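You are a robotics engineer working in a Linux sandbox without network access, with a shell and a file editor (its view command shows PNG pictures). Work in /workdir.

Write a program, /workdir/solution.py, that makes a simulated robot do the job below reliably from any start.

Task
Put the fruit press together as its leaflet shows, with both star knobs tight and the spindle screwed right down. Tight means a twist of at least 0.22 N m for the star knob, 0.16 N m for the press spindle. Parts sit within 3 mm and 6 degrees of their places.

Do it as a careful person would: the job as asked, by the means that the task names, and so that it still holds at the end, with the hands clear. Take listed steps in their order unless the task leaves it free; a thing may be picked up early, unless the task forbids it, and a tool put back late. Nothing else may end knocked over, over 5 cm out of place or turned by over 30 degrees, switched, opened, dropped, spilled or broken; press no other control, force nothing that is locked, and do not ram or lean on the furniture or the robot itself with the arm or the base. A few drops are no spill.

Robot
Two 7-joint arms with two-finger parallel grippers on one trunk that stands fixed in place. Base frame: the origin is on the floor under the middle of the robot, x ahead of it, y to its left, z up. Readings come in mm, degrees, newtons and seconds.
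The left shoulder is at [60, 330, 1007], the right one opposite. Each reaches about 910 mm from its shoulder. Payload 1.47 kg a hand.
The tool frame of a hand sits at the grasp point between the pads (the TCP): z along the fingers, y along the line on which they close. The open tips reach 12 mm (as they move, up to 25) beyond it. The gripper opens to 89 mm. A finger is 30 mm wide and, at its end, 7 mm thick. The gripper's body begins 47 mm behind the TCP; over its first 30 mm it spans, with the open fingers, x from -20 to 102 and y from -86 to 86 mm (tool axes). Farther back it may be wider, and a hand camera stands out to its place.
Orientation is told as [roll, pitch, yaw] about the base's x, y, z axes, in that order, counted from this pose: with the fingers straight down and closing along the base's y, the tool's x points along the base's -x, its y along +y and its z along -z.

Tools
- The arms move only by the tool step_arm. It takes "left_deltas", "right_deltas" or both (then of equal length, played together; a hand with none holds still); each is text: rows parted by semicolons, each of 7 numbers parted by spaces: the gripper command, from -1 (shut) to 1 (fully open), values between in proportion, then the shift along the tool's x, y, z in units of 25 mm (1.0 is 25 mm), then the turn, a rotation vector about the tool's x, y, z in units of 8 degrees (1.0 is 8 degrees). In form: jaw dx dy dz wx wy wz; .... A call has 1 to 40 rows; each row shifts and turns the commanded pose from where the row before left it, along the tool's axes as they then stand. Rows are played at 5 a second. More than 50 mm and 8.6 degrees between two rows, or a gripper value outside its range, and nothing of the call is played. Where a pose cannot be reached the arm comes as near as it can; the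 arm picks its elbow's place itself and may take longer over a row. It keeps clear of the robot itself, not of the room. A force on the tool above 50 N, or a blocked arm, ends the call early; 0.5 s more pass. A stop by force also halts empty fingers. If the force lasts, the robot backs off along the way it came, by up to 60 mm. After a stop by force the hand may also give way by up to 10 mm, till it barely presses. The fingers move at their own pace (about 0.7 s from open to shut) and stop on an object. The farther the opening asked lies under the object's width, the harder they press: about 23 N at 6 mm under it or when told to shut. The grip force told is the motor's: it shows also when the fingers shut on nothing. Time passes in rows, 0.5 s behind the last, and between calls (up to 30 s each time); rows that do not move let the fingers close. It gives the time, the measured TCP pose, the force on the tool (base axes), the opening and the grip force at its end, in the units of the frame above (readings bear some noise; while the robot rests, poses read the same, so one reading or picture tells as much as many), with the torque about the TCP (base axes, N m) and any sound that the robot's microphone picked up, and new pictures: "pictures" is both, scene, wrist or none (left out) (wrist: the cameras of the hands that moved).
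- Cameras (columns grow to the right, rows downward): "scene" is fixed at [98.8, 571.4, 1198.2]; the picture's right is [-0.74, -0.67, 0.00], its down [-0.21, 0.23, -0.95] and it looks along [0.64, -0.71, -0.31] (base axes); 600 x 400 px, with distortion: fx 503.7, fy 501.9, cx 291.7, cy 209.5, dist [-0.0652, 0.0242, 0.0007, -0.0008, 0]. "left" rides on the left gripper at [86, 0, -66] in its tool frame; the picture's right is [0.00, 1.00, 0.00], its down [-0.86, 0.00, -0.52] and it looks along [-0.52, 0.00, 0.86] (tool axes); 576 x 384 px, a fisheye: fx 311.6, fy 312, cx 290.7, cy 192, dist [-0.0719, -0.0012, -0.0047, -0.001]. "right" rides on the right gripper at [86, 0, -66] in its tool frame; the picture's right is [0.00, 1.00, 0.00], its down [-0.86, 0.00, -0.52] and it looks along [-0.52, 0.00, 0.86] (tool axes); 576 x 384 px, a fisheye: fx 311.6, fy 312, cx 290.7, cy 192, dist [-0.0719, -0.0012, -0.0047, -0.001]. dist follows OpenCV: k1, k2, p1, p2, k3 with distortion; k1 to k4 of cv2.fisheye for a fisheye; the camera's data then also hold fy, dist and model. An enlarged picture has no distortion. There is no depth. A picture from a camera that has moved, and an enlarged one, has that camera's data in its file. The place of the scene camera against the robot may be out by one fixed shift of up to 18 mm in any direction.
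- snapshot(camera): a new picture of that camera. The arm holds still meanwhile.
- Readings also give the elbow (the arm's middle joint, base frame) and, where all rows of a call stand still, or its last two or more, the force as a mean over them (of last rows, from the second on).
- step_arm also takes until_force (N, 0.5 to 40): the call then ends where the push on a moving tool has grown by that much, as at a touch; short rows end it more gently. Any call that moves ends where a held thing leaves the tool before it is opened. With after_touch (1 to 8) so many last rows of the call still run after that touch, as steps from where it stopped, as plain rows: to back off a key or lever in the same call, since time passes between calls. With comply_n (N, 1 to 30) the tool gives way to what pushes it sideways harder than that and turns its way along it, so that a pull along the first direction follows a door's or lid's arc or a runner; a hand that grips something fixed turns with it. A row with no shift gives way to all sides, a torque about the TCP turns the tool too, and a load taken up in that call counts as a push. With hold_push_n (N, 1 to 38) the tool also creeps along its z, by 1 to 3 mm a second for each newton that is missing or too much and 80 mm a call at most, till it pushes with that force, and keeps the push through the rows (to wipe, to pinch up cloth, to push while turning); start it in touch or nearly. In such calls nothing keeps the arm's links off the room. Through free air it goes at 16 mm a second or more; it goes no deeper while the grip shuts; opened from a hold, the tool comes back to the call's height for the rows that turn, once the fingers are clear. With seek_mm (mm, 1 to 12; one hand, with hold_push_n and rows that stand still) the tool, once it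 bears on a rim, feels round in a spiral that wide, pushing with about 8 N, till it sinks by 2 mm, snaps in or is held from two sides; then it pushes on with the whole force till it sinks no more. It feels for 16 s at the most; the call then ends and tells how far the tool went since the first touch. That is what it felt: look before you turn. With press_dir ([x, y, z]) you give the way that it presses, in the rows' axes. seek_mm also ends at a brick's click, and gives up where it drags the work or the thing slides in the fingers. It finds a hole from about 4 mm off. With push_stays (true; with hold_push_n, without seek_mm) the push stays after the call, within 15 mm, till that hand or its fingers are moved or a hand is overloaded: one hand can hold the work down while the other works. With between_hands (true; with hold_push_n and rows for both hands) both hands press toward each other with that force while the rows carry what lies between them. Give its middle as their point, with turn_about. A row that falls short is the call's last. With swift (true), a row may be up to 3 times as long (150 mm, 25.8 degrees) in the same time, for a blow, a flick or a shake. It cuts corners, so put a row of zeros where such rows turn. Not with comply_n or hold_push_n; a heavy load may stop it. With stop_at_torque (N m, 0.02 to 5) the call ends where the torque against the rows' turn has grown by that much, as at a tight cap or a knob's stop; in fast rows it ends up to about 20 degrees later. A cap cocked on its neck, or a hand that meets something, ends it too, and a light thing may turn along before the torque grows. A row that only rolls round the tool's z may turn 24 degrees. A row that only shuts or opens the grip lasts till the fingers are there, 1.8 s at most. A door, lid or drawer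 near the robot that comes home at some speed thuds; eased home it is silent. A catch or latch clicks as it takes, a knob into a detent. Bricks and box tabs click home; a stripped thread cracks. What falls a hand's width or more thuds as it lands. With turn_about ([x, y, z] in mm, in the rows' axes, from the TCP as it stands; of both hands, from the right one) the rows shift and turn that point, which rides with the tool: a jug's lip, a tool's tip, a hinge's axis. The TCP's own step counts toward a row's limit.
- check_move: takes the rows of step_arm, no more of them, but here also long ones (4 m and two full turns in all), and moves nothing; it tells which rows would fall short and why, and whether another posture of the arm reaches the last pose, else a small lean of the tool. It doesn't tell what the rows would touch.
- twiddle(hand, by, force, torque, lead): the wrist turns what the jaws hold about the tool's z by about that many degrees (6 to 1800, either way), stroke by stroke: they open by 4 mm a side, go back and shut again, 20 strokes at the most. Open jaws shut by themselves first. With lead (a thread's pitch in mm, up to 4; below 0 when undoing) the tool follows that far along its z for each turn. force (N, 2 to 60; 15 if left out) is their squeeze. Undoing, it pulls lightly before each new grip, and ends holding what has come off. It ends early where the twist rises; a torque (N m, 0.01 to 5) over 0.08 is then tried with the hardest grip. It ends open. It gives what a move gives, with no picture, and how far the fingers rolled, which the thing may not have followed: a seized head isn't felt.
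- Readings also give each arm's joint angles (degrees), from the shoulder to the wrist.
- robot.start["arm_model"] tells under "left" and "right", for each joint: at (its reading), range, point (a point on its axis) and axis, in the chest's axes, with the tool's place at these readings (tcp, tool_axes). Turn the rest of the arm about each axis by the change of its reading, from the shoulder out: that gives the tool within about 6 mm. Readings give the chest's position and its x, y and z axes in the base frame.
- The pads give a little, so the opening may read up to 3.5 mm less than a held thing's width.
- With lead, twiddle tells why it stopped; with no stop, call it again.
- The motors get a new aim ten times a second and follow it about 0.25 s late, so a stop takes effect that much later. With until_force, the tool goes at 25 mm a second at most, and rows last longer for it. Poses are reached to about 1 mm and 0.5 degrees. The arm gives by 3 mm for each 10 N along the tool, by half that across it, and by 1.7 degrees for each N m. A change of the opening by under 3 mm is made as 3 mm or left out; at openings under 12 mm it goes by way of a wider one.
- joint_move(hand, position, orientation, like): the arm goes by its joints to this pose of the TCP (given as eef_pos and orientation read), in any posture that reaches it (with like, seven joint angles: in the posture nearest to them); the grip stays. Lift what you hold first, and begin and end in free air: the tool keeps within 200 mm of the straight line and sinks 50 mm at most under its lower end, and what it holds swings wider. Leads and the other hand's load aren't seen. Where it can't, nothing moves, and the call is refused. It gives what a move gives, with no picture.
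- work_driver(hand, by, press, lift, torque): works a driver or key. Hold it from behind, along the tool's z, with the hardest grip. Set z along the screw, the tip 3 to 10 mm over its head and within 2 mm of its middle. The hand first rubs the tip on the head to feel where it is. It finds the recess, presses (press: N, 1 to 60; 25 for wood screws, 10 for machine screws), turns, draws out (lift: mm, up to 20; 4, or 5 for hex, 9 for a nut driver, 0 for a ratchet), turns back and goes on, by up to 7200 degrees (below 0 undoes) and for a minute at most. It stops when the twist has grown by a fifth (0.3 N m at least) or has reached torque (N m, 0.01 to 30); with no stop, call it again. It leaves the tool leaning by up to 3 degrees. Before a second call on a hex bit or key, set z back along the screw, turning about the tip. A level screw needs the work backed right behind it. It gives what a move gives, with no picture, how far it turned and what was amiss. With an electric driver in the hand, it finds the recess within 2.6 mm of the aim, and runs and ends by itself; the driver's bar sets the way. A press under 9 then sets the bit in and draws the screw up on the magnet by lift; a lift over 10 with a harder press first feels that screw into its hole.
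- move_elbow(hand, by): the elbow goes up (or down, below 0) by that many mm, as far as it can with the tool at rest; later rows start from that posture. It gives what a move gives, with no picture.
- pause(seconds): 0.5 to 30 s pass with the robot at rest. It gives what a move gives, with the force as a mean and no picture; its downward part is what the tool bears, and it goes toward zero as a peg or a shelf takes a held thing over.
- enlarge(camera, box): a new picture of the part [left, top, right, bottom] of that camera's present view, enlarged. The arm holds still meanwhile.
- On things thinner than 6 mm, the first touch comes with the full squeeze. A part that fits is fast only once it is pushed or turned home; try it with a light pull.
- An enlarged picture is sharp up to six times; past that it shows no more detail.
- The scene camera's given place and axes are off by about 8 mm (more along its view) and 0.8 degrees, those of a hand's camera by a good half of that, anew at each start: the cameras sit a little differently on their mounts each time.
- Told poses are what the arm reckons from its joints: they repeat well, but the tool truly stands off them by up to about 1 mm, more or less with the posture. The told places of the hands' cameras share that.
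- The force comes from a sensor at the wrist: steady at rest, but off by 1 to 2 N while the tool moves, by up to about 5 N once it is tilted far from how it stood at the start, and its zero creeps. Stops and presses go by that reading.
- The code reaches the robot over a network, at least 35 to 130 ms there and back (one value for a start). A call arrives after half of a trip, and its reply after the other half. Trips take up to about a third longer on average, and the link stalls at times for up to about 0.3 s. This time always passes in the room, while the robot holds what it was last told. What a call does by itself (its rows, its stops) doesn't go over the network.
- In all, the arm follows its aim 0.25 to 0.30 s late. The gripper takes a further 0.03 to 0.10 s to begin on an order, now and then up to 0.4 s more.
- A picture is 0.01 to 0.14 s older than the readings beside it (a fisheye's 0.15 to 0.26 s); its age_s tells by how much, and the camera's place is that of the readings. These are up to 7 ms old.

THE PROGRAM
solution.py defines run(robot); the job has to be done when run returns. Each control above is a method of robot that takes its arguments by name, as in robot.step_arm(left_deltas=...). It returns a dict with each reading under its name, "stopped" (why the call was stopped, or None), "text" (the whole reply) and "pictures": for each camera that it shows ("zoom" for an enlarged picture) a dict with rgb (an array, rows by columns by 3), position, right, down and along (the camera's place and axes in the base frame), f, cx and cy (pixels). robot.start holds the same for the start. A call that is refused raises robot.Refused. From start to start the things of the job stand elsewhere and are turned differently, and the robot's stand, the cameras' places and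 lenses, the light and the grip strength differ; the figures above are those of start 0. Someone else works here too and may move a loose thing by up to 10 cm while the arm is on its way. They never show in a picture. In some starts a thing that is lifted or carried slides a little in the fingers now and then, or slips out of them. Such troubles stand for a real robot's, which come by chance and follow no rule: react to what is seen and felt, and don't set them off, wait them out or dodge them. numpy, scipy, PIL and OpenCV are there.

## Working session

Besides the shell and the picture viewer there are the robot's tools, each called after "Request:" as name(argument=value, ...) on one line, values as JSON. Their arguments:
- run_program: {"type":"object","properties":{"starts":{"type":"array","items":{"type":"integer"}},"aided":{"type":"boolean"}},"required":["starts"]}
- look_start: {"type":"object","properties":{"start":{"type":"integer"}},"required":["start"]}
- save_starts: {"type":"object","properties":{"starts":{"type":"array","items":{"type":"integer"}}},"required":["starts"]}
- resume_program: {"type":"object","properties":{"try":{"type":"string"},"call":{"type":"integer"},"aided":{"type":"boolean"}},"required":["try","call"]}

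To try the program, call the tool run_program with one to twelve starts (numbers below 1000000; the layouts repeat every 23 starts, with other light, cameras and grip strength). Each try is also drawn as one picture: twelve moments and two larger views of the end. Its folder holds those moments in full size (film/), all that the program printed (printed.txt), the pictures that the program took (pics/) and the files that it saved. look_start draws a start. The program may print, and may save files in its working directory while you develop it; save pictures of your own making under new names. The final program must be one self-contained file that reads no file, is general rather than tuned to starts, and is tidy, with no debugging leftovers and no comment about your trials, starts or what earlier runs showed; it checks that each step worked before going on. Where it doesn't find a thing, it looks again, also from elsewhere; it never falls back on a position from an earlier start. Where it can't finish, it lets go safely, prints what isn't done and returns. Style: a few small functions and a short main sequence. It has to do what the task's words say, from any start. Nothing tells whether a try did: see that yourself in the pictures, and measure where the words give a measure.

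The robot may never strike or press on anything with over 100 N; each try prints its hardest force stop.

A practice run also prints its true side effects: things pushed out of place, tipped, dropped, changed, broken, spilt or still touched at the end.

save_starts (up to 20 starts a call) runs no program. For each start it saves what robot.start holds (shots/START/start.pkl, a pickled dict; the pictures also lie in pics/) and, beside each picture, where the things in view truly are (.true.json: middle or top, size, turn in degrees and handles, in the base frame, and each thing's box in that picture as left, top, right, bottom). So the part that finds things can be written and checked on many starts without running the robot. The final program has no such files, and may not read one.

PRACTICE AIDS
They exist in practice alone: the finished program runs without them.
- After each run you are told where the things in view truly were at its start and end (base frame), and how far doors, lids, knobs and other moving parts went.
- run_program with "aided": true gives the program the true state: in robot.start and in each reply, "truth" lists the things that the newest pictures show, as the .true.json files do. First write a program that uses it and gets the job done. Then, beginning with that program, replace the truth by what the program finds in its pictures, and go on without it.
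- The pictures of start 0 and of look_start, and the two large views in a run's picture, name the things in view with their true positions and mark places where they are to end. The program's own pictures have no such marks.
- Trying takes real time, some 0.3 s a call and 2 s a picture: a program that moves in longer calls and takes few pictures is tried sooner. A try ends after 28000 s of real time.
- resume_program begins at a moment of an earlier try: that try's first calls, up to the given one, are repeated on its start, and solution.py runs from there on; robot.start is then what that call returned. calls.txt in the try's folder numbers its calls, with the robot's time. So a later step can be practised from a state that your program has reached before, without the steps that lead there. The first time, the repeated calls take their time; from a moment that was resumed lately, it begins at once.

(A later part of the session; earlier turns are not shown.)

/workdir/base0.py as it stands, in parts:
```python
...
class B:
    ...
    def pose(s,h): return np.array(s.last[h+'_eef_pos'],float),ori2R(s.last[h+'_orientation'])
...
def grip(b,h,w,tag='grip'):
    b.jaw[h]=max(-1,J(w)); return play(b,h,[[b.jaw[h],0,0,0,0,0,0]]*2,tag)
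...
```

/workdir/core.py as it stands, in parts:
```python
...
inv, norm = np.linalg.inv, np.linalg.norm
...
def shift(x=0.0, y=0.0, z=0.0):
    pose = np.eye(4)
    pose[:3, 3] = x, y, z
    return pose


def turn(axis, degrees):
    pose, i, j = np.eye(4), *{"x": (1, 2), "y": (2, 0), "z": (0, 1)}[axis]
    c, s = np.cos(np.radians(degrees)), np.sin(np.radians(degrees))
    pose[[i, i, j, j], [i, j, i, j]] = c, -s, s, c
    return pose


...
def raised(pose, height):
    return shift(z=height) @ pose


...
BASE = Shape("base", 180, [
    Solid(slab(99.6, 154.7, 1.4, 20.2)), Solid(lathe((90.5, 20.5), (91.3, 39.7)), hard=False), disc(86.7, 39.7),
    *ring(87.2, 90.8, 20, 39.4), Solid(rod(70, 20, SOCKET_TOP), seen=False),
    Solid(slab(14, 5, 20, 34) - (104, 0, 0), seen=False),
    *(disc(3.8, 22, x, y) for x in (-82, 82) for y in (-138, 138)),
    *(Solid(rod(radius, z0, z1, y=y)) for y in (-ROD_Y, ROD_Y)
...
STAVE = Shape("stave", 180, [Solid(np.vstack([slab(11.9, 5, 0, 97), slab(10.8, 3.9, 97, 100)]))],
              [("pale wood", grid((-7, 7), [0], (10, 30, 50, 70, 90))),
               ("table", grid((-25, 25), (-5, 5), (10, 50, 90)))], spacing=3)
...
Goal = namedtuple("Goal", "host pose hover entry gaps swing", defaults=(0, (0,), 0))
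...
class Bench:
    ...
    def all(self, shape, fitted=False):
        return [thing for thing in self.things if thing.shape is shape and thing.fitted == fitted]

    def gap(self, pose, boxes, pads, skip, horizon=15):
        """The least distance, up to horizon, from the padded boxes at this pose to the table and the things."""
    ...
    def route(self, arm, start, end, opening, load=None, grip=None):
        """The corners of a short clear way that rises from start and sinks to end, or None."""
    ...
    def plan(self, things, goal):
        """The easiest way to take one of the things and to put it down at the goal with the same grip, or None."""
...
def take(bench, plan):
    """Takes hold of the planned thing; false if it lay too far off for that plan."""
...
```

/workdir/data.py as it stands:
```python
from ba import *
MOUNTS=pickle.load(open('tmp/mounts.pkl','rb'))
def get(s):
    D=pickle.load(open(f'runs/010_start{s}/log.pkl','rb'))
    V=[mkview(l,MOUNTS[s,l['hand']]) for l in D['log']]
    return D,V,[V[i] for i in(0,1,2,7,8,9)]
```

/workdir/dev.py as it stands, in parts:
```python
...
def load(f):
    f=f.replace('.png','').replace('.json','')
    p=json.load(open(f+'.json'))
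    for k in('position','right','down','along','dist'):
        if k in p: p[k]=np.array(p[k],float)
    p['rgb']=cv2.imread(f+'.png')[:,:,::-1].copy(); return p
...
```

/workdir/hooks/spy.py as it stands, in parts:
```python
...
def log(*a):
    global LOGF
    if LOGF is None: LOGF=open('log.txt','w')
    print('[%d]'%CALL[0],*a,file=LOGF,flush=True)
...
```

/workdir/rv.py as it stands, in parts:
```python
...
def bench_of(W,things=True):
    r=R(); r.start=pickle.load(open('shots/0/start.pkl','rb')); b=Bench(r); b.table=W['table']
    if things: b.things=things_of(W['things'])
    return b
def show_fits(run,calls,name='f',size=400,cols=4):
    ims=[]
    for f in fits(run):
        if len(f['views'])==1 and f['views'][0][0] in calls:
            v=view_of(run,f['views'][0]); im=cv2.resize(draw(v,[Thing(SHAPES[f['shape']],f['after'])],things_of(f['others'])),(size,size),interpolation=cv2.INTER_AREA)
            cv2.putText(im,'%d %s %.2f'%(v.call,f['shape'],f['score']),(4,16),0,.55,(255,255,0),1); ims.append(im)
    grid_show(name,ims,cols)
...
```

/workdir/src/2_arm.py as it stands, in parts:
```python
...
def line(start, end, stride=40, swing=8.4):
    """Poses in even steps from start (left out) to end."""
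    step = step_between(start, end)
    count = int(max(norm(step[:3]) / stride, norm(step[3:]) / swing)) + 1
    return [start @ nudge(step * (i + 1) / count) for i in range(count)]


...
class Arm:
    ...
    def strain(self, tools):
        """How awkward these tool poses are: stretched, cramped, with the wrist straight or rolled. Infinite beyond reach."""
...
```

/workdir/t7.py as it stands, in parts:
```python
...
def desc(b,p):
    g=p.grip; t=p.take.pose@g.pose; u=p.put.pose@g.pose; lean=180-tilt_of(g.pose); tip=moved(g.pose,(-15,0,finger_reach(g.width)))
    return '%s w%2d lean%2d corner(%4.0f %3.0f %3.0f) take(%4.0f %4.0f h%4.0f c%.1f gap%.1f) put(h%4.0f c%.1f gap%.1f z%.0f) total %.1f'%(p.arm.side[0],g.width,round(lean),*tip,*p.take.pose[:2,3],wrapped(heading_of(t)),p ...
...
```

Request:
run_program(starts=[0,2,7,8], aided=true)

```text
start 0: the program ran to its end; ended at 89 s after 51 calls; force stops 0; side effects: none; picture: runs/012_start0/film.png
truly, at the start (base frame, mm): basket stave middle [634.0, 200.0, 796.0], turned -90.0 degrees; basket stave middle [634.0, 162.0, 796.0], turned -90.0 degrees; basket stave middle [634.0, 124.0, 796.0], turned -90.0 degrees; basket stave middle [634.0, 86.0, 796.0], turned -90.0 degrees; basket stave middle [634.0, 48.0, 796.0], turned -90.0 degrees; basket stave middle [634.0, 10.0, 796.0], turned -90.0 degrees; basket stave middle [706.0, 200.0, 796.0], turned -90.0 degrees; basket stave middle [706.0, 162.0, 796.0], turned -90.0 degrees; basket stave middle [706.0, 124.0, 796.0], turned -90.0 degrees; basket stave middle [706.0, 86.0, 796.0], turned -90.0 degrees; basket stave middle [706.0, 48.0, 796.0], turned -90.0 degrees; basket stave middle [706.0, 10.0, 796.0], turned -90.0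 degrees; basket hoop middle [765.0, -576.0, 749.0], turned 96.0 degrees; pressing plate middle [857.0, 110.0, 782.0], turned -90.0 degrees; press crossbeam middle [540.0, -156.0, 754.0], turned 87.0 degrees; spacer sleeve middle [614.0, -167.0, 770.0], turned 116.0 degrees
truly, at the end (base frame, mm): basket stave middle [634.0, 200.0, 796.0], turned -90.0 degrees; basket stave middle [634.0, 162.0, 796.0], turned -90.0 degrees; basket stave middle [634.0, 124.0, 796.0], turned -90.0 degrees; basket stave middle [634.0, 86.0, 796.0], turned -90.0 degrees; basket stave middle [634.0, 48.0, 796.0], turned -90.0 degrees; basket stave middle [634.0, 10.0, 796.0], turned -90.0 degrees; basket stave middle [706.0, 200.0, 796.0], turned -90.0 degrees; basket stave middle [706.0, 162.0, 796.0], turned -90.0 degrees; basket stave middle [706.0, 124.0, 796.0], turned -90.0 degrees; basket stave middle [706.0, 86.0, 796.0], turned -90.0 degrees; basket stave middle [706.0, 48.0, 796.0], turned -90.0 degrees; basket stave middle [706.0, 10.0, 796.0], turned -90.0 degrees; basket hoop middle [765.0, -576.0, 749.0], turned 96.0 degrees; pressing plate middle [857.0, 110.0, 782.0], turned -90.0 degrees; press crossbeam middle [540.0, -156.0, 754.0], turned 87.0 degrees; spacer sleeve middle [725.0, -81.0, 870.0], turned 160.0 degrees
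FAIL Trouble('no way to bring a sleeve')

start 2: the program ran to its end; ended at 71 s after 42 calls; force stops 0; side effects: press stave is still touched; picture: runs/012_start2/film.png
truly, at the start (base frame, mm): basket stave middle [634.0, 300.0, 796.0], turned -90.0 degrees; basket stave middle [634.0, 262.0, 796.0], turned -90.0 degrees; basket stave middle [634.0, 224.0, 796.0], turned -90.0 degrees; basket stave middle [634.0, 186.0, 796.0], turned -90.0 degrees; basket stave middle [634.0, 148.0, 796.0], turned -90.0 degrees; basket stave middle [634.0, 110.0, 796.0], turned -90.0 degrees; basket stave middle [706.0, 300.0, 796.0], turned -90.0 degrees; basket stave middle [706.0, 262.0, 796.0], turned -90.0 degrees; basket stave middle [706.0, 224.0, 796.0], turned -90.0 degrees; basket stave middle [706.0, 186.0, 796.0], turned -90.0 degrees; basket stave middle [706.0, 148.0, 796.0], turned -90.0 degrees; basket stave middle [706.0, 110.0, 796.0], turned -90.0 degrees; basket hoop middle [786.0, -358.0, 749.0], turned 160.0 degrees; pressing plate middle [884.0, 251.0, 782.0], turned -135.0 degrees; press crossbeam middle [545.0, -54.0, 754.0], turned -98.0 degrees; spacer sleeve middle [523.0, 122.0, 770.0], turned 20.0 degrees
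truly, at the end (base frame, mm): basket stave middle [634.0, 300.0, 796.0], turned -90.0 degrees; basket stave middle [634.0, 262.0, 796.0], turned -90.0 degrees; basket stave middle [634.0, 224.0, 796.0], turned -90.0 degrees; basket stave middle [634.0, 186.0, 796.0], turned -90.0 degrees; basket stave middle [634.0, 148.0, 796.0], turned -90.0 degrees; basket stave middle [634.0, 110.0, 796.0], turned -90.0 degrees; basket stave middle [706.0, 300.0, 796.0], turned -90.0 degrees; basket stave middle [706.0, 262.0, 796.0], turned -90.0 degrees; basket stave middle [706.0, 224.0, 796.0], turned -90.0 degrees; basket stave middle [706.0, 186.0, 796.0], turned -90.0 degrees; basket stave middle [706.0, 148.0, 796.0], turned -90.0 degrees; basket stave middle [706.0, 108.0, 821.0], turned -90.0 degrees; basket hoop middle [786.0, -358.0, 749.0], turned 160.0 degrees; pressing plate middle [884.0, 251.0, 782.0], turned -135.0 degrees; press crossbeam middle [545.0, -54.0, 754.0], turned -98.0 degrees; spacer sleeve middle [523.0, 122.0, 770.0], turned 20.0 degrees
FAIL Trouble('no clear way for the right arm')

start 7: the program ran to its end; ended at 202 s after 130 calls; force stops 0; side effects: none; picture: runs/012_start7/film.png
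truly, at the start (base frame, mm): basket stave middle [634.0, 250.0, 796.0], turned -90.0 degrees; basket stave middle [634.0, 212.0, 796.0], turned -90.0 degrees; basket stave middle [634.0, 174.0, 796.0], turned -90.0 degrees; basket stave middle [634.0, 136.0, 796.0], turned -90.0 degrees; basket stave middle [634.0, 98.0, 796.0], turned -90.0 degrees; basket stave middle [634.0, 60.0, 796.0], turned -90.0 degrees; basket stave middle [706.0, 250.0, 796.0], turned -90.0 degrees; basket stave middle [706.0, 212.0, 796.0], turned -90.0 degrees; basket stave middle [706.0, 174.0, 796.0], turned -90.0 degrees; basket stave middle [706.0, 136.0, 796.0], turned -90.0 degrees; basket stave middle [706.0, 98.0, 796.0], turned -90.0 degrees; basket stave middle [706.0, 60.0, 796.0], turned -90.0 degrees; basket hoop middle [798.0, -435.0, 749.0], turned 159.0 degrees; pressing plate middle [907.0, 159.0, 782.0], turned -75.0 degrees; press crossbeam middle [540.0, -145.0, 754.0], turned 99.0 degrees; spacer sleeve middle [552.0, 87.0, 770.0], turned -52.0 degrees
truly, at the end (base frame, mm): basket stave middle [634.0, 250.0, 796.0], turned -90.0 degrees; basket stave middle [634.0, 212.0, 796.0], turned -90.0 degrees; basket stave middle [634.0, 174.0, 796.0], turned -90.0 degrees; basket stave middle [634.0, 136.0, 796.0], turned -90.0 degrees; basket stave middle [634.0, 98.0, 796.0], turned -90.0 degrees; basket stave middle [634.0, 60.0, 796.0], turned -90.0 degrees; basket stave middle [706.0, 250.0, 796.0], turned -90.0 degrees; basket stave middle [706.0, 212.0, 796.0], turned -90.0 degrees; basket stave middle [706.0, 174.0, 796.0], turned -90.0 degrees; basket stave middle [706.0, 136.0, 796.0], turned -90.0 degrees; basket stave middle [706.0, 98.0, 796.0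], turned -90.0 degrees; basket stave middle [706.0, 60.0, 796.0], turned -90.0 degrees; basket hoop middle [798.0, -435.0, 749.0], turned 159.0 degrees; pressing plate middle [907.0, 159.0, 782.0], turned -75.0 degrees; press crossbeam middle [725.0, -150.0, 914.0], turned 90.0 degrees; spacer sleeve middle [725.0, -269.0, 870.0], turned -37.0 degrees
FAIL Trouble('the star knob is not in its place')

start 8: the program ran to its end; ended at 98 s after 58 calls; force stops 0; side effects: press stave is still touched; picture: runs/012_start8/film.png
truly, at the start (base frame, mm): basket stave middle [634.0, 350.0, 796.0], turned -90.0 degrees; basket stave middle [634.0, 312.0, 796.0], turned -90.0 degrees; basket stave middle [634.0, 274.0, 796.0], turned -90.0 degrees; basket stave middle [634.0, 236.0, 796.0], turned -90.0 degrees; basket stave middle [634.0, 198.0, 796.0], turned -90.0 degrees; basket stave middle [634.0, 160.0, 796.0], turned -90.0 degrees; basket stave middle [706.0, 350.0, 796.0], turned -90.0 degrees; basket stave middle [706.0, 312.0, 796.0], turned -90.0 degrees; basket stave middle [706.0, 274.0, 796.0], turned -90.0 degrees; basket stave middle [706.0, 236.0, 796.0], turned -90.0 degrees; basket stave middle [706.0, 198.0, 796.0], turned -90.0 degrees; basket stave middle [706.0, 160.0, 796.0], turned -90.0 degrees; basket hoop middle [782.0, -359.0, 749.0], turned 4.0 degrees; pressing plate middle [837.0, 311.0, 782.0], turned -149.0 degrees; press crossbeam middle [565.0, -26.0, 754.0], turned -93.0 degrees; spacer sleeve middle [506.0, -88.0, 770.0], turned 67.0 degrees
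truly, at the end (base frame, mm): basket stave middle [634.0, 350.0, 796.0], turned -90.0 degrees; basket stave middle [634.0, 312.0, 796.0], turned -90.0 degrees; basket stave middle [634.0, 274.0, 796.0], turned -90.0 degrees; basket stave middle [634.0, 236.0, 796.0], turned -90.0 degrees; basket stave middle [634.0, 198.0, 796.0], turned -90.0 degrees; basket stave middle [665.0, -50.0, 817.0], turned -90.0 degrees; basket stave middle [705.0, 349.0, 821.0], turned -90.0 degrees; basket stave middle [706.0, 312.0, 796.0], turned -90.0 degrees; basket stave middle [706.0, 274.0, 796.0], turned -90.0 degrees; basket stave middle [706.0, 236.0, 796.0], turned -90.0 degrees; basket stave middle [706.0, 198.0, 796.0], turned -90.0 degrees; basket stave middle [706.0, 160.0, 796.0], turned -90.0 degrees; basket hoop middle [782.0, -359.0, 749.0], turned 4.0 degrees; pressing plate middle [837.0, 311.0, 782.0], turned -149.0 degrees; press crossbeam middle [565.0, -26.0, 754.0], turned -93.0 degrees; spacer sleeve middle [506.0, -88.0, 770.0], turned 67.0 degrees
FAIL Trouble('no clear way for the left arm')
```

```bash
cd /workdir; cat > lg.sh <<'E'
#!/bin/bash
# lg.sh run from to : log lines between calls, joints cut
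awk -v a=${2:-37} -v b=${3:-99999} '{n=substr($1,2)+0; if($1 !~ /^\[/) n=last; last=n; if(n>=a && n<=b) print}' runs/$1/log.txt | sed -E 's/ j \[[^]]*\]//; s/ +/ /g; s/ of \[[^]]*\]//; s/ [0-9.]+s$//' | cut -c1-${4:-230}
E
chmod +x lg.sh; grep "rack(" runs/012_start0/log.txt; ./lg.sh 012_start0 36 | grep -A40 PUT_IN | head -40; ./lg.sh 012_start7 37 | grep -v "^.[0-9]*. [rl] t" | tail -62
```

```text
[36] base(726,-200|0) aflet(856,-197|-3)  rack(670,105|90) hoop(766,-576|0) plate(857,111|9) sbeam(540,-156|87) indle(652,-470|90) stand(652,-470|89) leeve(702,294|0) leeve(614,-167|0)  knob(714,-422|41)  knob(545,-424|81)
[36] PUT_IN sleeve [725.5 -82.1 839.4] real 129
[36] TAKE sleeve r w22 lean30 corner(-12 0 32) take(614 -167 h-30 c1.0) put(726 -82 839 h45 c0.7) total 1.9
[37] r t65 7 [605.2 -161.4 854.7] [-0.3 30.0 149.8] F [0.7 0.5 -1.1] T [-0.10 0.01 -0.06] w 38.1
[38] fit sleeve pics 38 1 at [614.2 -166.9 739.4] step [-0.2 0.1 0.0 0.0 0.0 0.0] score 0.87 share 0.97
[38] truth-fit [-0.2 -0.1 0.6] tilt 0 vs 0.0 yaw -64.0
[39] r t67 4 [603.6 -160.9 841.2] [0.3 29.9 150.1] F [0.9 0.3 -1.0] T [-0.07 0.05 -0.06] w 38.1
[40] r t70 7 {'until_force': 6} [604.4 -161.3 800.8] [-0.2 30.1 149.9] F [0.7 0.4 -1.0] T [-0.08 0.01 -0.05] w 38.1
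[41] r t71 1 [604.4 -161.4 800.9] [-0.2 30.0 149.9] F [0.6 0.4 -0.9] T [-0.09 0.01 -0.07] w 21.1
[42] r t72 5 [604.4 -161.6 825.5] [-0.2 30.0 149.9] F [0.3 0.2 -1.2] T [-0.04 0.00 -0.04] w 21.1
[43] r t76 13 [714.6 -84.9 1006.9] [0.0 30.1 -164.8] F [0.0 0.9 -1.5] T [-0.08 -0.09 -0.08] w 21.1
[44] fit sleeve pics 44 1 at [726.0 -82.4 945.7] step [0.5 0.4 0.1 -0.2 -0.0 0.1] score 0.71 share 0.91
[44] truth-fit [-0.0 0.3 0.3] tilt 0 vs 0.1 yaw -64.1
[44] fit sleeve pics 44 1 at [726.1 -82.4 946.3] step [1.0 0.5 -0.4 -0.2 -0.2 0.1] score 0.77 share 0.91
[44] truth-fit [-0.2 0.3 -0.3] tilt 0 vs 0.2 yaw -64.1
[45] fit base pics 45 1 at [725.3 -200.3 739.4] step [-0.3 -0.2 0.0 0.0 0.0 0.1] score 0.93 share 0.59
[46] r t77 2 [713.2 -85.0 1006.5] [0.0 30.0 -164.9] F [0.2 0.9 -1.7] T [-0.08 -0.06 -0.07] w 21.1
[47] r t78 1 {'until_force': 6} [713.0 -84.6 999.2] [0.0 30.0 -164.4] F [0.0 1.0 -1.3] T [-0.11 -0.07 -0.09] w 21.1
[48] r t86 35 {'until_force': 5} [713.5 -84.3 900.8] [-0.3 30.7 -165.1] F [1.1 1.0 2.5] T [-0.06 -0.08 -0.08] w 21.1
[49] r t87 1 [713.4 -84.4 900.7] [-0.3 30.7 -165.1] F [0.0 0.9 -1.0] T [-0.08 -0.09 -0.08] w 38.5
[50] r t89 6 [713.2 -83.9 952.7] [-0.1 30.3 -164.9] F [0.5 0.7 -0.8] T [-0.07 0.00 -0.05] w 38.5
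[51] fit sleeve pics 51 1 at [725.7 -81.4 841.2] step [0.3 0.7 1.7 -0.1 0.1 0.0] score 0.93 share 0.85
[51] truth-fit [-0.8 0.4 -1.2] tilt 0 vs 0.1 yaw -65.1
[51] DONE sleeve
[51] PUT_IN sleeve [725.8 -318.1 839.4] real 196
[51] Traceback (most recent call last):
 File "solution.py", line 1256, in run
 try: _run(robot)
 ~~~~^^^^^^^
 File "solution.py", line 1162, in run
 step(bench, bench.all(BASE)[0])
 ~~~~^^^^^^^^^^^^^^^^^^^^^^^^^^^
 File "solution.py", line 1136, in fit_sleeves
 put_in(bench, SLEEVE, Goal(base, base.pose @ shift(0, y, POST_TOP), 106, ROD_TOP - POST_TOP))
 ~~~~~~^^^^^^^^^^^^^^^^^^^^^^^^^^^^^^^^^^^^^^^^^^^^^^^^^^^^^^^^^^^^^^^^^^^^^^^^^^^^^^^^^^^^^^^
 File "solution.py", line 1221, in put_in
 t=_put_in(bench,shape,goal); save(bench); log('DONE',shape.name); return t
 File "solution.py", line 1023, in put_in
 raise Trouble(f"no way to bring a {shape.name}")
<run_path>.Trouble: no way to bring a sleeve

[51] truth-fit [-173.3 118.8 -100.0] tilt 0 vs 0.1 yaw -51.9
[51] DONE sleeve
[51] PUT_IN sleeve [724.5 -268.3 839.3] real 195
[51] TAKE sleeve r w22 lean20 corner(-14 0 32) take(552 87 h0 c0.5) put(725 -268 839 h15 c0.7) total 1.8
[53] fit sleeve pics 53 1 at [552.4 86.8 739.3] step [0.8 -0.7 0.0 0.0 0.0 0.0] score 0.87 share 1.00
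[53] truth-fit [-0.4 0.2 0.7] tilt 0 vs 0.0 yaw -52.0
[59] fit sleeve pics 59 1 at [726.2 -267.5 944.2] step [0.6 -0.6 0.3 0.2 -0.1 -0.1] score 0.71 share 0.90
[59] truth-fit [-0.3 -0.4 0.8] tilt 0 vs 0.2 yaw -52.1
[59] fit sleeve pics 59 1 at [726.2 -267.5 944.3] step [0.7 -0.6 0.3 0.2 -0.3 -0.1] score 0.74 share 0.90
[59] truth-fit [-0.3 -0.4 0.7] tilt 0 vs 0.3 yaw -52.1
[60] fit base pics 60 1 at [724.9 -150.3 739.3] step [0.2 0.0 0.0 0.0 0.0 0.0] score 0.98 share 0.65
[66] fit sleeve pics 66 1 at [724.9 -269.3 840.5] step [0.4 -0.9 1.1 0.0 0.1 -0.0] score 0.92 share 0.84
[66] truth-fit [0.1 0.3 -0.5] tilt 0 vs 0.1 yaw -51.9
[66] DONE sleeve
[66] PUT_IN crossbeam [724.7 -150.3 899.3] real 248
[66] TAKE crossbeam r w36 lean30 corner(-11 0 4) take(539 -145 h99 c2.2) put(725 -150 899 h90 c1.9) total 4.3
[68] fit crossbeam pics 68 1 at [540.0 -145.8 739.3] step [0.6 -0.9 0.0 0.0 0.0 -0.1] score 0.98 share 0.86
[68] truth-fit [-0.0 0.8 0.4] tilt 0 vs 0.0 yaw -0.1
[74] fit crossbeam pics 74 1 at [725.5 -150.6 943.5] step [0.3 -0.5 0.1 0.2 0.1 0.0] score 0.91 share 0.68
[74] truth-fit [0.4 0.7 0.3] tilt 0 vs 0.5 yaw 0.3
[74] fit crossbeam pics 74 1 at [725.5 -150.5 943.5] step [0.3 -0.5 0.2 0.2 0.1 0.0] score 0.90 share 0.68
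[74] truth-fit [0.4 0.6 0.3] tilt 0 vs 0.5 yaw 0.3
[75] fit base pics 75 1 at [724.7 -150.4 739.3] step [0.0 -0.1 0.0 0.0 0.0 0.0] score 0.97 share 0.38
[82] fit crossbeam pics 82 1 at [724.6 -149.8 899.8] step [-0.0 0.5 0.5 -0.1 -0.0 0.0] score 0.94 share 0.87
[82] truth-fit [0.4 -0.2 -0.0] tilt 0 vs 0.1 yaw 0.0
[82] DONE crossbeam
[82] PUT_IN star knob [724.8 -32.3 930.3] real 312
[82] TAKE star knob r w33 lean30 corner(11 -0 5) take(582 -351 h-69 c1.7) put(725 -32 930 h60 c0.5) total 2.4
[84] fit star knob pics 84 1 at [582.4 -351.7 739.3] step [0.2 -0.9 0.0 0.0 0.0 -0.0] score 0.35 share 1.00
[90] fit star knob pics 86 3 at [582.5 -351.5 739.3] step [-2.7 -4.0 0.0 0.0 0.0 9.0] score 0.88 share 1.00
[90] TAKE star knob r w33 lean30 corner(11 -0 5) take(582 -351 h-69 c1.8) put(725 -32 930 h60 c0.5) total 2.4
[92] fit star knob pics 92 1 at [581.9 -351.8 739.3] step [-0.5 -0.4 0.0 0.0 0.0 -0.1] score 0.38 share 1.00
[98] fit star knob pics 94 3 at [582.3 -351.8 739.3] step [-2.6 -1.7 0.0 0.0 0.0 -5.9] score 0.92 share 1.00
[98] TAKE star knob r w33 lean30 corner(11 -0 5) take(582 -352 h-69 c1.7) put(725 -32 930 h60 c0.5) total 2.4
[100] fit star knob pics 100 1 at [581.8 -351.9 739.3] step [-0.5 -0.2 0.0 0.0 0.0 -0.1] score 0.38 share 1.00
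[106] fit star knob pics 102 3 at [582.4 -350.7 739.3] step [-2.7 -3.3 0.0 0.0 0.0 8.8] score 0.90 share 1.00
[106] TAKE star knob r w33 lean30 corner(11 -0 5) take(582 -351 h-69 c1.8) put(725 -32 930 h60 c0.5) total 2.4
[108] fit star knob pics 108 1 at [582.6 -351.6 739.3] step [0.2 -0.8 0.0 0.0 0.0 -0.1] score 0.35 share 1.00
[114] fit star knob pics 110 3 at [582.8 -351.2 739.3] step [-2.1 -1.1 0.0 0.0 0.0 -6.3] score 0.91 share 1.00
[114] TAKE star knob r w33 lean30 corner(11 -0 5) take(583 -351 h-69 c1.8) put(725 -32 930 h60 c0.5) total 2.4
[116] fit star knob pics 116 1 at [582.5 -351.1 739.3] step [-0.3 0.1 0.0 0.0 0.0 -0.0] score 0.39 share 1.00
[122] fit star knob pics 118 3 at [582.7 -351.3 739.3] step [-2.5 -3.9 0.0 0.0 0.0 9.1] score 0.89 share 1.00
[122] TAKE star knob r w33 lean30 corner(11 -0 5) take(583 -351 h-69 c1.8) put(725 -32 930 h60 c0.5) total 2.4
[124] fit star knob pics 124 1 at [582.3 -351.4 739.3] step [-0.4 -0.1 0.0 0.0 0.0 0.1] score 0.37 share 1.00
[130] fit star knob pics 126 3 at [582.9 -351.3 739.3] step [-2.1 -1.2 0.0 0.0 0.0 -6.2] score 0.87 share 1.00
[130] Traceback (most recent call last):
 File "solution.py", line 1256, in run
 try: _run(robot)
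 ~~~~^^^^^^^
 File "solution.py", line 1162, in run
 step(bench, bench.all(BASE)[0])
 ~~~~^^^^^^^^^^^^^^^^^^^^^^^^^^^
 File "solution.py", line 1145, in fit_knobs
 tighten_knob(bench, put_in(bench, KNOB, Goal(base, base.pose @ shift(0, y, ROD_TOP - 1), 18, swing=60)))
 ~~~~~~^^^^^^^^^^^^^^^^^^^^^^^^^^^^^^^^^^^^^^^^^^^^^^^^^^^^^^^^^^^^^^^^^^^^^^^^^^^^^
 File "solution.py", line 1221, in put_in
 t=_put_in(bench,shape,goal); save(bench); log('DONE',shape.name); return t
 File "solution.py", line 1027, in put_in
 raise Trouble(f"the {shape.name} is not in its place")
<run_path>.Trouble: the star knob is not in its place

[130] END real 448
```

```bash
cd /workdir && ./lg.sh 012_start2 36 | grep -A12 PUT_IN | head -12; ./lg.sh 012_start8 36 | grep -A40 PUT_IN | head -40; python - <<'E'
from rv import *
show_fits('runs/012_start7',[84,74,44,51],size=380)
E
```

```text
[36] PUT_IN stave [785.0 -100.0 766.3] real 126
[36] TAKE stave r w24 lean35 corner(-0 -3 89) take(706 110 h-0 c2.3) put(785 -100 766 h-0 c0.8) total 6.6
[37] r t64 8 [702.4 109.9 916.3] [0.3 34.8 179.9] F [0.5 -0.4 0.6] T [0.04 0.12 0.02] w 28.8
[38] fit stave pics 38 1 at [706.1 110.5 745.2] step [-0.1 0.5 0.0 0.0 0.0 -0.2] score 0.85 share 0.76
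[38] truth-fit [-0.1 -0.5 0.8] tilt 0 vs 0.0 yaw 0.2
[39] r t66 4 [701.1 110.3 903.4] [-0.1 35.2 179.7] F [0.1 -0.2 0.2] T [0.01 0.03 0.02] w 28.8
[40] r t68 7 {'until_force': 6} [700.9 109.9 862.7] [-0.1 35.2 179.7] F [0.2 -0.1 0.2] T [0.02 0.04 0.02] w 28.8
[41] r t69 1 [700.9 110.1 863.0] [0.2 34.8 179.9] F [0.1 0.1 0.5] T [0.02 0.05 0.02] w 24.0
[42] r t71 5 [700.5 109.6 887.9] [0.3 34.8 179.9] F [0.2 0.0 -0.1] T [0.00 0.04 0.01] w 24.0
[42] Traceback (most recent call last):
 File "solution.py", line 1256, in run
 try: _run(robot)
[36] PUT_IN stave [664.8 -51.5 765.6] real 127
[36] TAKE stave r w10 lean30 corner(-13 0 78) take(635 159 h90 c1.0) put(665 -51 766 h90 c1.0) total 2.1
[37] r t64 10 [634.7 145.6 906.7] [0.0 29.8 -89.9] F [0.1 -0.2 0.5] T [0.00 0.00 0.01] w 16.8
[38] fit stave pics 38 1 at [634.8 159.3 744.6] step [-0.2 0.7 0.0 0.0 0.0 -0.0] score 0.98 share 0.89
[38] truth-fit [-0.8 0.7 1.4] tilt 0 vs 0.0 yaw 0.1
[39] r t65 4 [634.8 147.4 890.7] [-0.3 30.2 -90.1] F [0.2 0.1 0.4] T [-0.03 0.02 0.02] w 16.8
[40] r t68 6 {'until_force': 6} [634.2 146.6 852.0] [0.0 29.8 -90.4] F [0.2 -0.1 0.6] T [-0.03 0.02 0.01] w 16.8
[41] r t69 1 [634.2 146.7 852.1] [0.0 29.9 -90.4] F [0.4 0.0 0.8] T [-0.02 0.05 0.03] w 10.1
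[42] r t70 5 [635.0 146.9 877.2] [0.0 29.8 -90.4] F [0.2 0.2 0.2] T [-0.06 0.03 0.02] w 10.1
[43] r t72 7 [664.6 -65.2 984.1] [0.2 30.0 -89.5] F [0.2 0.1 0.3] T [-0.03 0.04 0.02] w 10.1
[44] fit stave pics 44 1 at [665.4 -51.3 876.7] step [0.5 0.6 0.3 -0.1 0.1 0.2] score 0.68 share 0.71
[44] truth-fit [-0.3 -0.5 1.3] tilt 1 vs 0.3 yaw 0.9
[44] fit stave pics 44 1 at [665.7 -43.3 876.1] step [-1.1 0.5 1.7 -0.3 4.7 0.1] score 0.70 share 0.75
[44] truth-fit [-0.4 -4.4 2.1] tilt 1 vs 5.0 yaw 0.8
[45] fit base pics 45 1 at [725.6 -49.6 738.6] step [0.8 1.7 0.0 0.0 0.0 0.1] score 0.95 share 0.68
[46] r t74 2 [665.2 -63.2 984.4] [-0.3 29.7 -89.8] F [0.1 0.1 0.3] T [-0.04 0.01 0.01] w 10.1
[47] r t78 11 {'until_force': 6} [665.3 -62.4 900.1] [0.5 29.6 -89.4] F [0.2 0.2 0.5] T [-0.07 0.03 0.01] w 10.1
[48] r t81 11 {'until_force': 5} [665.3 -63.2 872.9] [0.2 30.0 -89.5] F [0.5 0.3 1.2] T [-0.08 0.03 0.04] w 10.1 stopped in row 11 (right hand): the force on the tool changed by as much as was asked; the commanded pose now lies on
[49] r t82 1 [665.4 -63.3 872.8] [-0.3 29.7 -89.8] F [0.3 0.1 0.7] T [-0.06 0.03 0.03] w 16.8
[50] r t84 6 [664.8 -62.7 927.7] [-0.3 29.6 -89.8] F [0.5 0.1 0.4] T [-0.04 0.06 0.03] w 16.8
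[51] fit stave pics 51 1 at [665.3 -50.2 766.4] step [0.6 1.8 0.8 -0.5 0.1 0.3] score 0.97 share 0.89
[51] truth-fit [-0.4 -0.3 0.6] tilt 0 vs 0.5 yaw -0.5
[51] DONE stave
[51] PUT_IN stave [694.7 0.6 765.6] real 189
[51] TAKE stave l w10 lean30 corner(-13 0 78) take(707 349 h-90 c1.5) put(695 1 766 h30 c0.8) total 3.5
[52] r t88 14 [622.3 -541.5 1076.5] [-0.2 25.0 -179.8] F [0.0 -0.1 0.0] T [0.03 0.00 0.01] w 16.8
[53] l t91 12 [707.1 361.0 906.0] [0.1 29.8 90.2] F [0.5 -0.1 0.0] T [0.01 0.07 -0.01] w 16.8
[54] fit stave pics 54 1 at [705.7 348.4 744.6] step [-1.4 -0.3 0.0 0.0 0.0 0.3] score 0.99 share 0.89
[54] truth-fit [0.3 1.6 1.4] tilt 0 vs 0.0 yaw -0.3
[55] l t93 4 [705.6 360.5 891.8] [-0.2 30.2 90.1] F [0.2 -0.3 -0.1] T [0.02 0.02 0.01] w 16.8
[56] l t95 7 {'until_force': 6} [705.9 361.0 851.1] [0.1 29.8 90.2] F [0.1 -0.2 0.0] T [0.01 0.02 0.02] w 16.8
[57] l t96 1 [705.9 361.0 851.3] [0.1 29.8 90.2] F [0.2 -0.3 0.3] T [0.04 0.01 0.02] w 10.1
[58] l t98 5 [705.4 360.6 876.5] [0.1 29.8 90.2] F [0.1 -0.3 -0.1] T [0.03 0.02 0.01] w 10.1
[58] Traceback (most recent call last):
 File "solution.py", line 1256, in run
 try: _run(robot)
 ~~~~^^^^^^^
 File "solution.py", line 1162, in run
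 step(bench, bench.all(BASE)[0])
 ~~~~^^^^^^^^^^^^^^^^^^^^^^^^^^^
```

View /workdir/tmp/f.png

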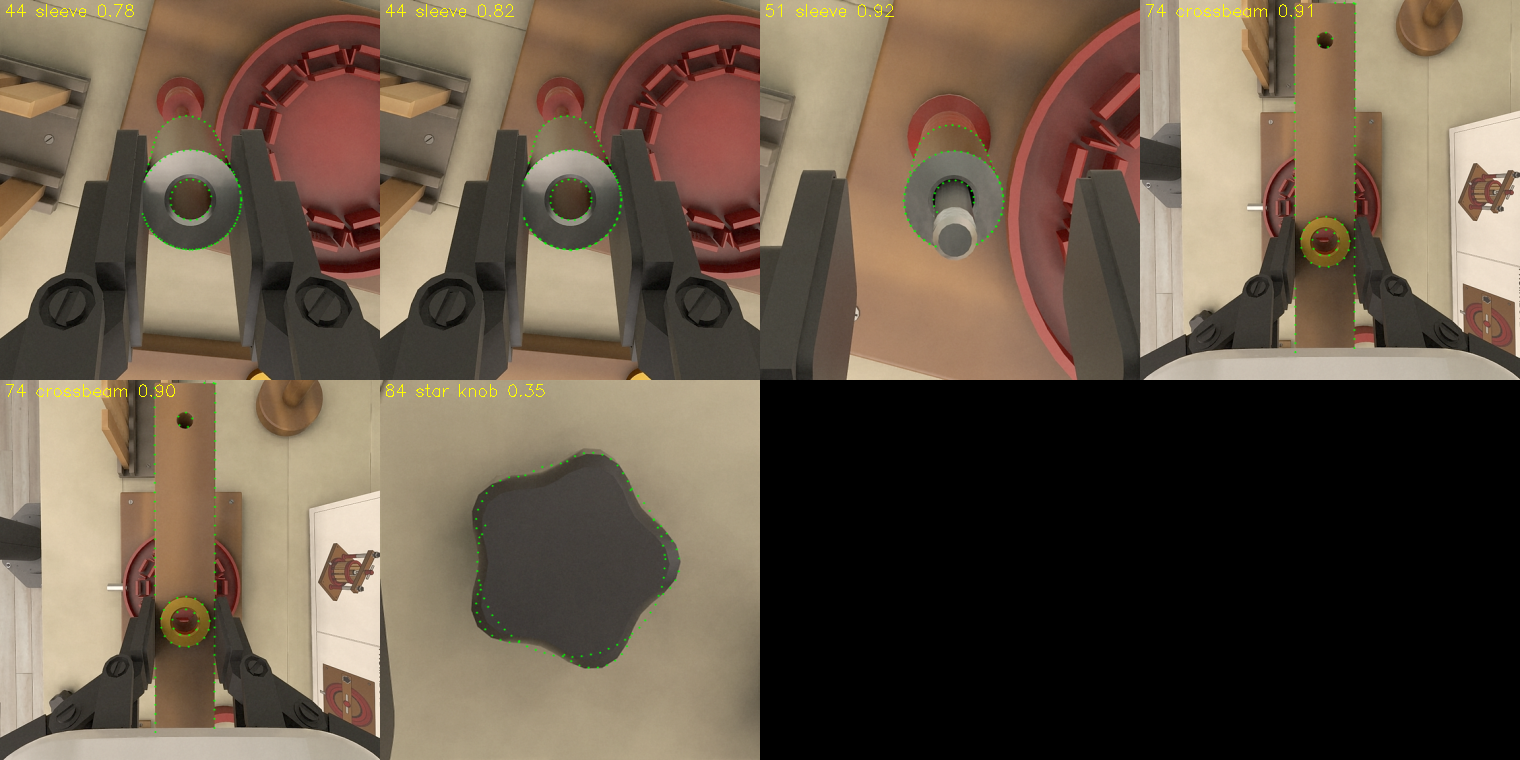

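```bash
cd /workdir && grep -h "stopped in" runs/012_start8/log.txt | head -1 | cut -c180-; ls runs/012_start2 runs/012_start8; cat > t8.py <<'E'
from rv import *
from t7 import desc
W=pickle.load(open('runs/012_start2/state_36.pkl','rb')); b=bench_of(W); B=b.all(BASE)[0]; arm=b.arms[0]; b.active=arm
goal=Goal(B,B.pose@shift(60,0,27)@turn('z',90),112,19,(0,5,9,14))
p=b.plan(b.all(STAVE),goal); print(desc(b,p))
t=p.take.pose@p.grip.pose; e=raised(p.put.pose,112)@p.grip.pose
for h in(55,25):
    w=b.route(arm,raised(t,h),e,24,p.take.thing,p.grip.pose); print(h,w and [x[:3,3].round() for x in w])
for dz in(0,25,50,80):
    a=raised(t,e[2,3]+dz-t[2,3]); l=line(a,raised(e,dz),14,6); print(dz,arm.strain(np.array([a]+l)).round(1),[round(b.gap(x@inv(p.grip.pose),STAVE.boxes,0,p.take.thing)) for x in l])
E
python t8.py
```

```text
e force on the tool changed by as much as was asked; the commanded pose now lies on the row's line, as far along as the tool got
runs/012_start2:
calls.txt
film
film.png
fits.pkl
log.txt
pics
printed.txt
solution.py
state_36.pkl
state_42.pkl
world.pkl

runs/012_start8:
calls.txt
film
film.png
fits.pkl
log.txt
pics
printed.txt
solution.py
state_36.pkl
state_51.pkl
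state_58.pkl
world.pkl
r w24 lean35 corner(  -0  -3  89) take( 706  110 h  -0 c2.3 gap1.9) put(h  -0 c0.8 gap15.0 z766) total 6.6
55 [array([701., 110., 918.]), array([701., 110., 996.]), array([600.,   5., 996.]), array([ 780., -100.,  996.]), array([ 780., -100.,  996.])]
25 [array([701., 110., 888.]), array([701., 110., 996.]), array([600.,   5., 996.]), array([ 780., -100.,  996.]), array([ 780., -100.,  996.])]
0 [1.2 0.9 0.6 0.3 0.2 0.2 0.1 0.1 0.1 0.1 0.1 0.1 0.1 0.1 0.1 0.1 0.1 0.1] [15, 15, 15, 15, 15, 4, 5, 10, 15, 15, 15, 15, 15, 15, 15, 15, 15]
25 [1.6 1.3 1.  0.8 0.5 0.3 0.1 0.1 0.1 0.1 0.1 0.1 0.1 0.1 0.1 0.1 0.1 0.1] [15, 15, 15, 15, 15, 4, 5, 10, 15, 15, 15, 15, 15, 15, 15, 15, 15]
50 [2.1 1.8 1.5 1.3 1.  0.8 0.6 0.4 0.2 0.1 0.1 0.1 0.1 0.1 0.1 0.1 0.1 0.1] [15, 15, 15, 15, 15, 4, 5, 10, 15, 15, 15, 15, 15, 15, 15, 15, 15]
80 [inf 2.5 2.2 2.  1.7 1.5 1.3 1.1 0.9 0.8 0.6 0.5 0.4 0.3 0.2 0.1 0.1 0.1] [15, 15, 15, 15, 15, 15, 15, 15, 15, 15, 15, 15, 15, 15, 15, 15, 15]
```

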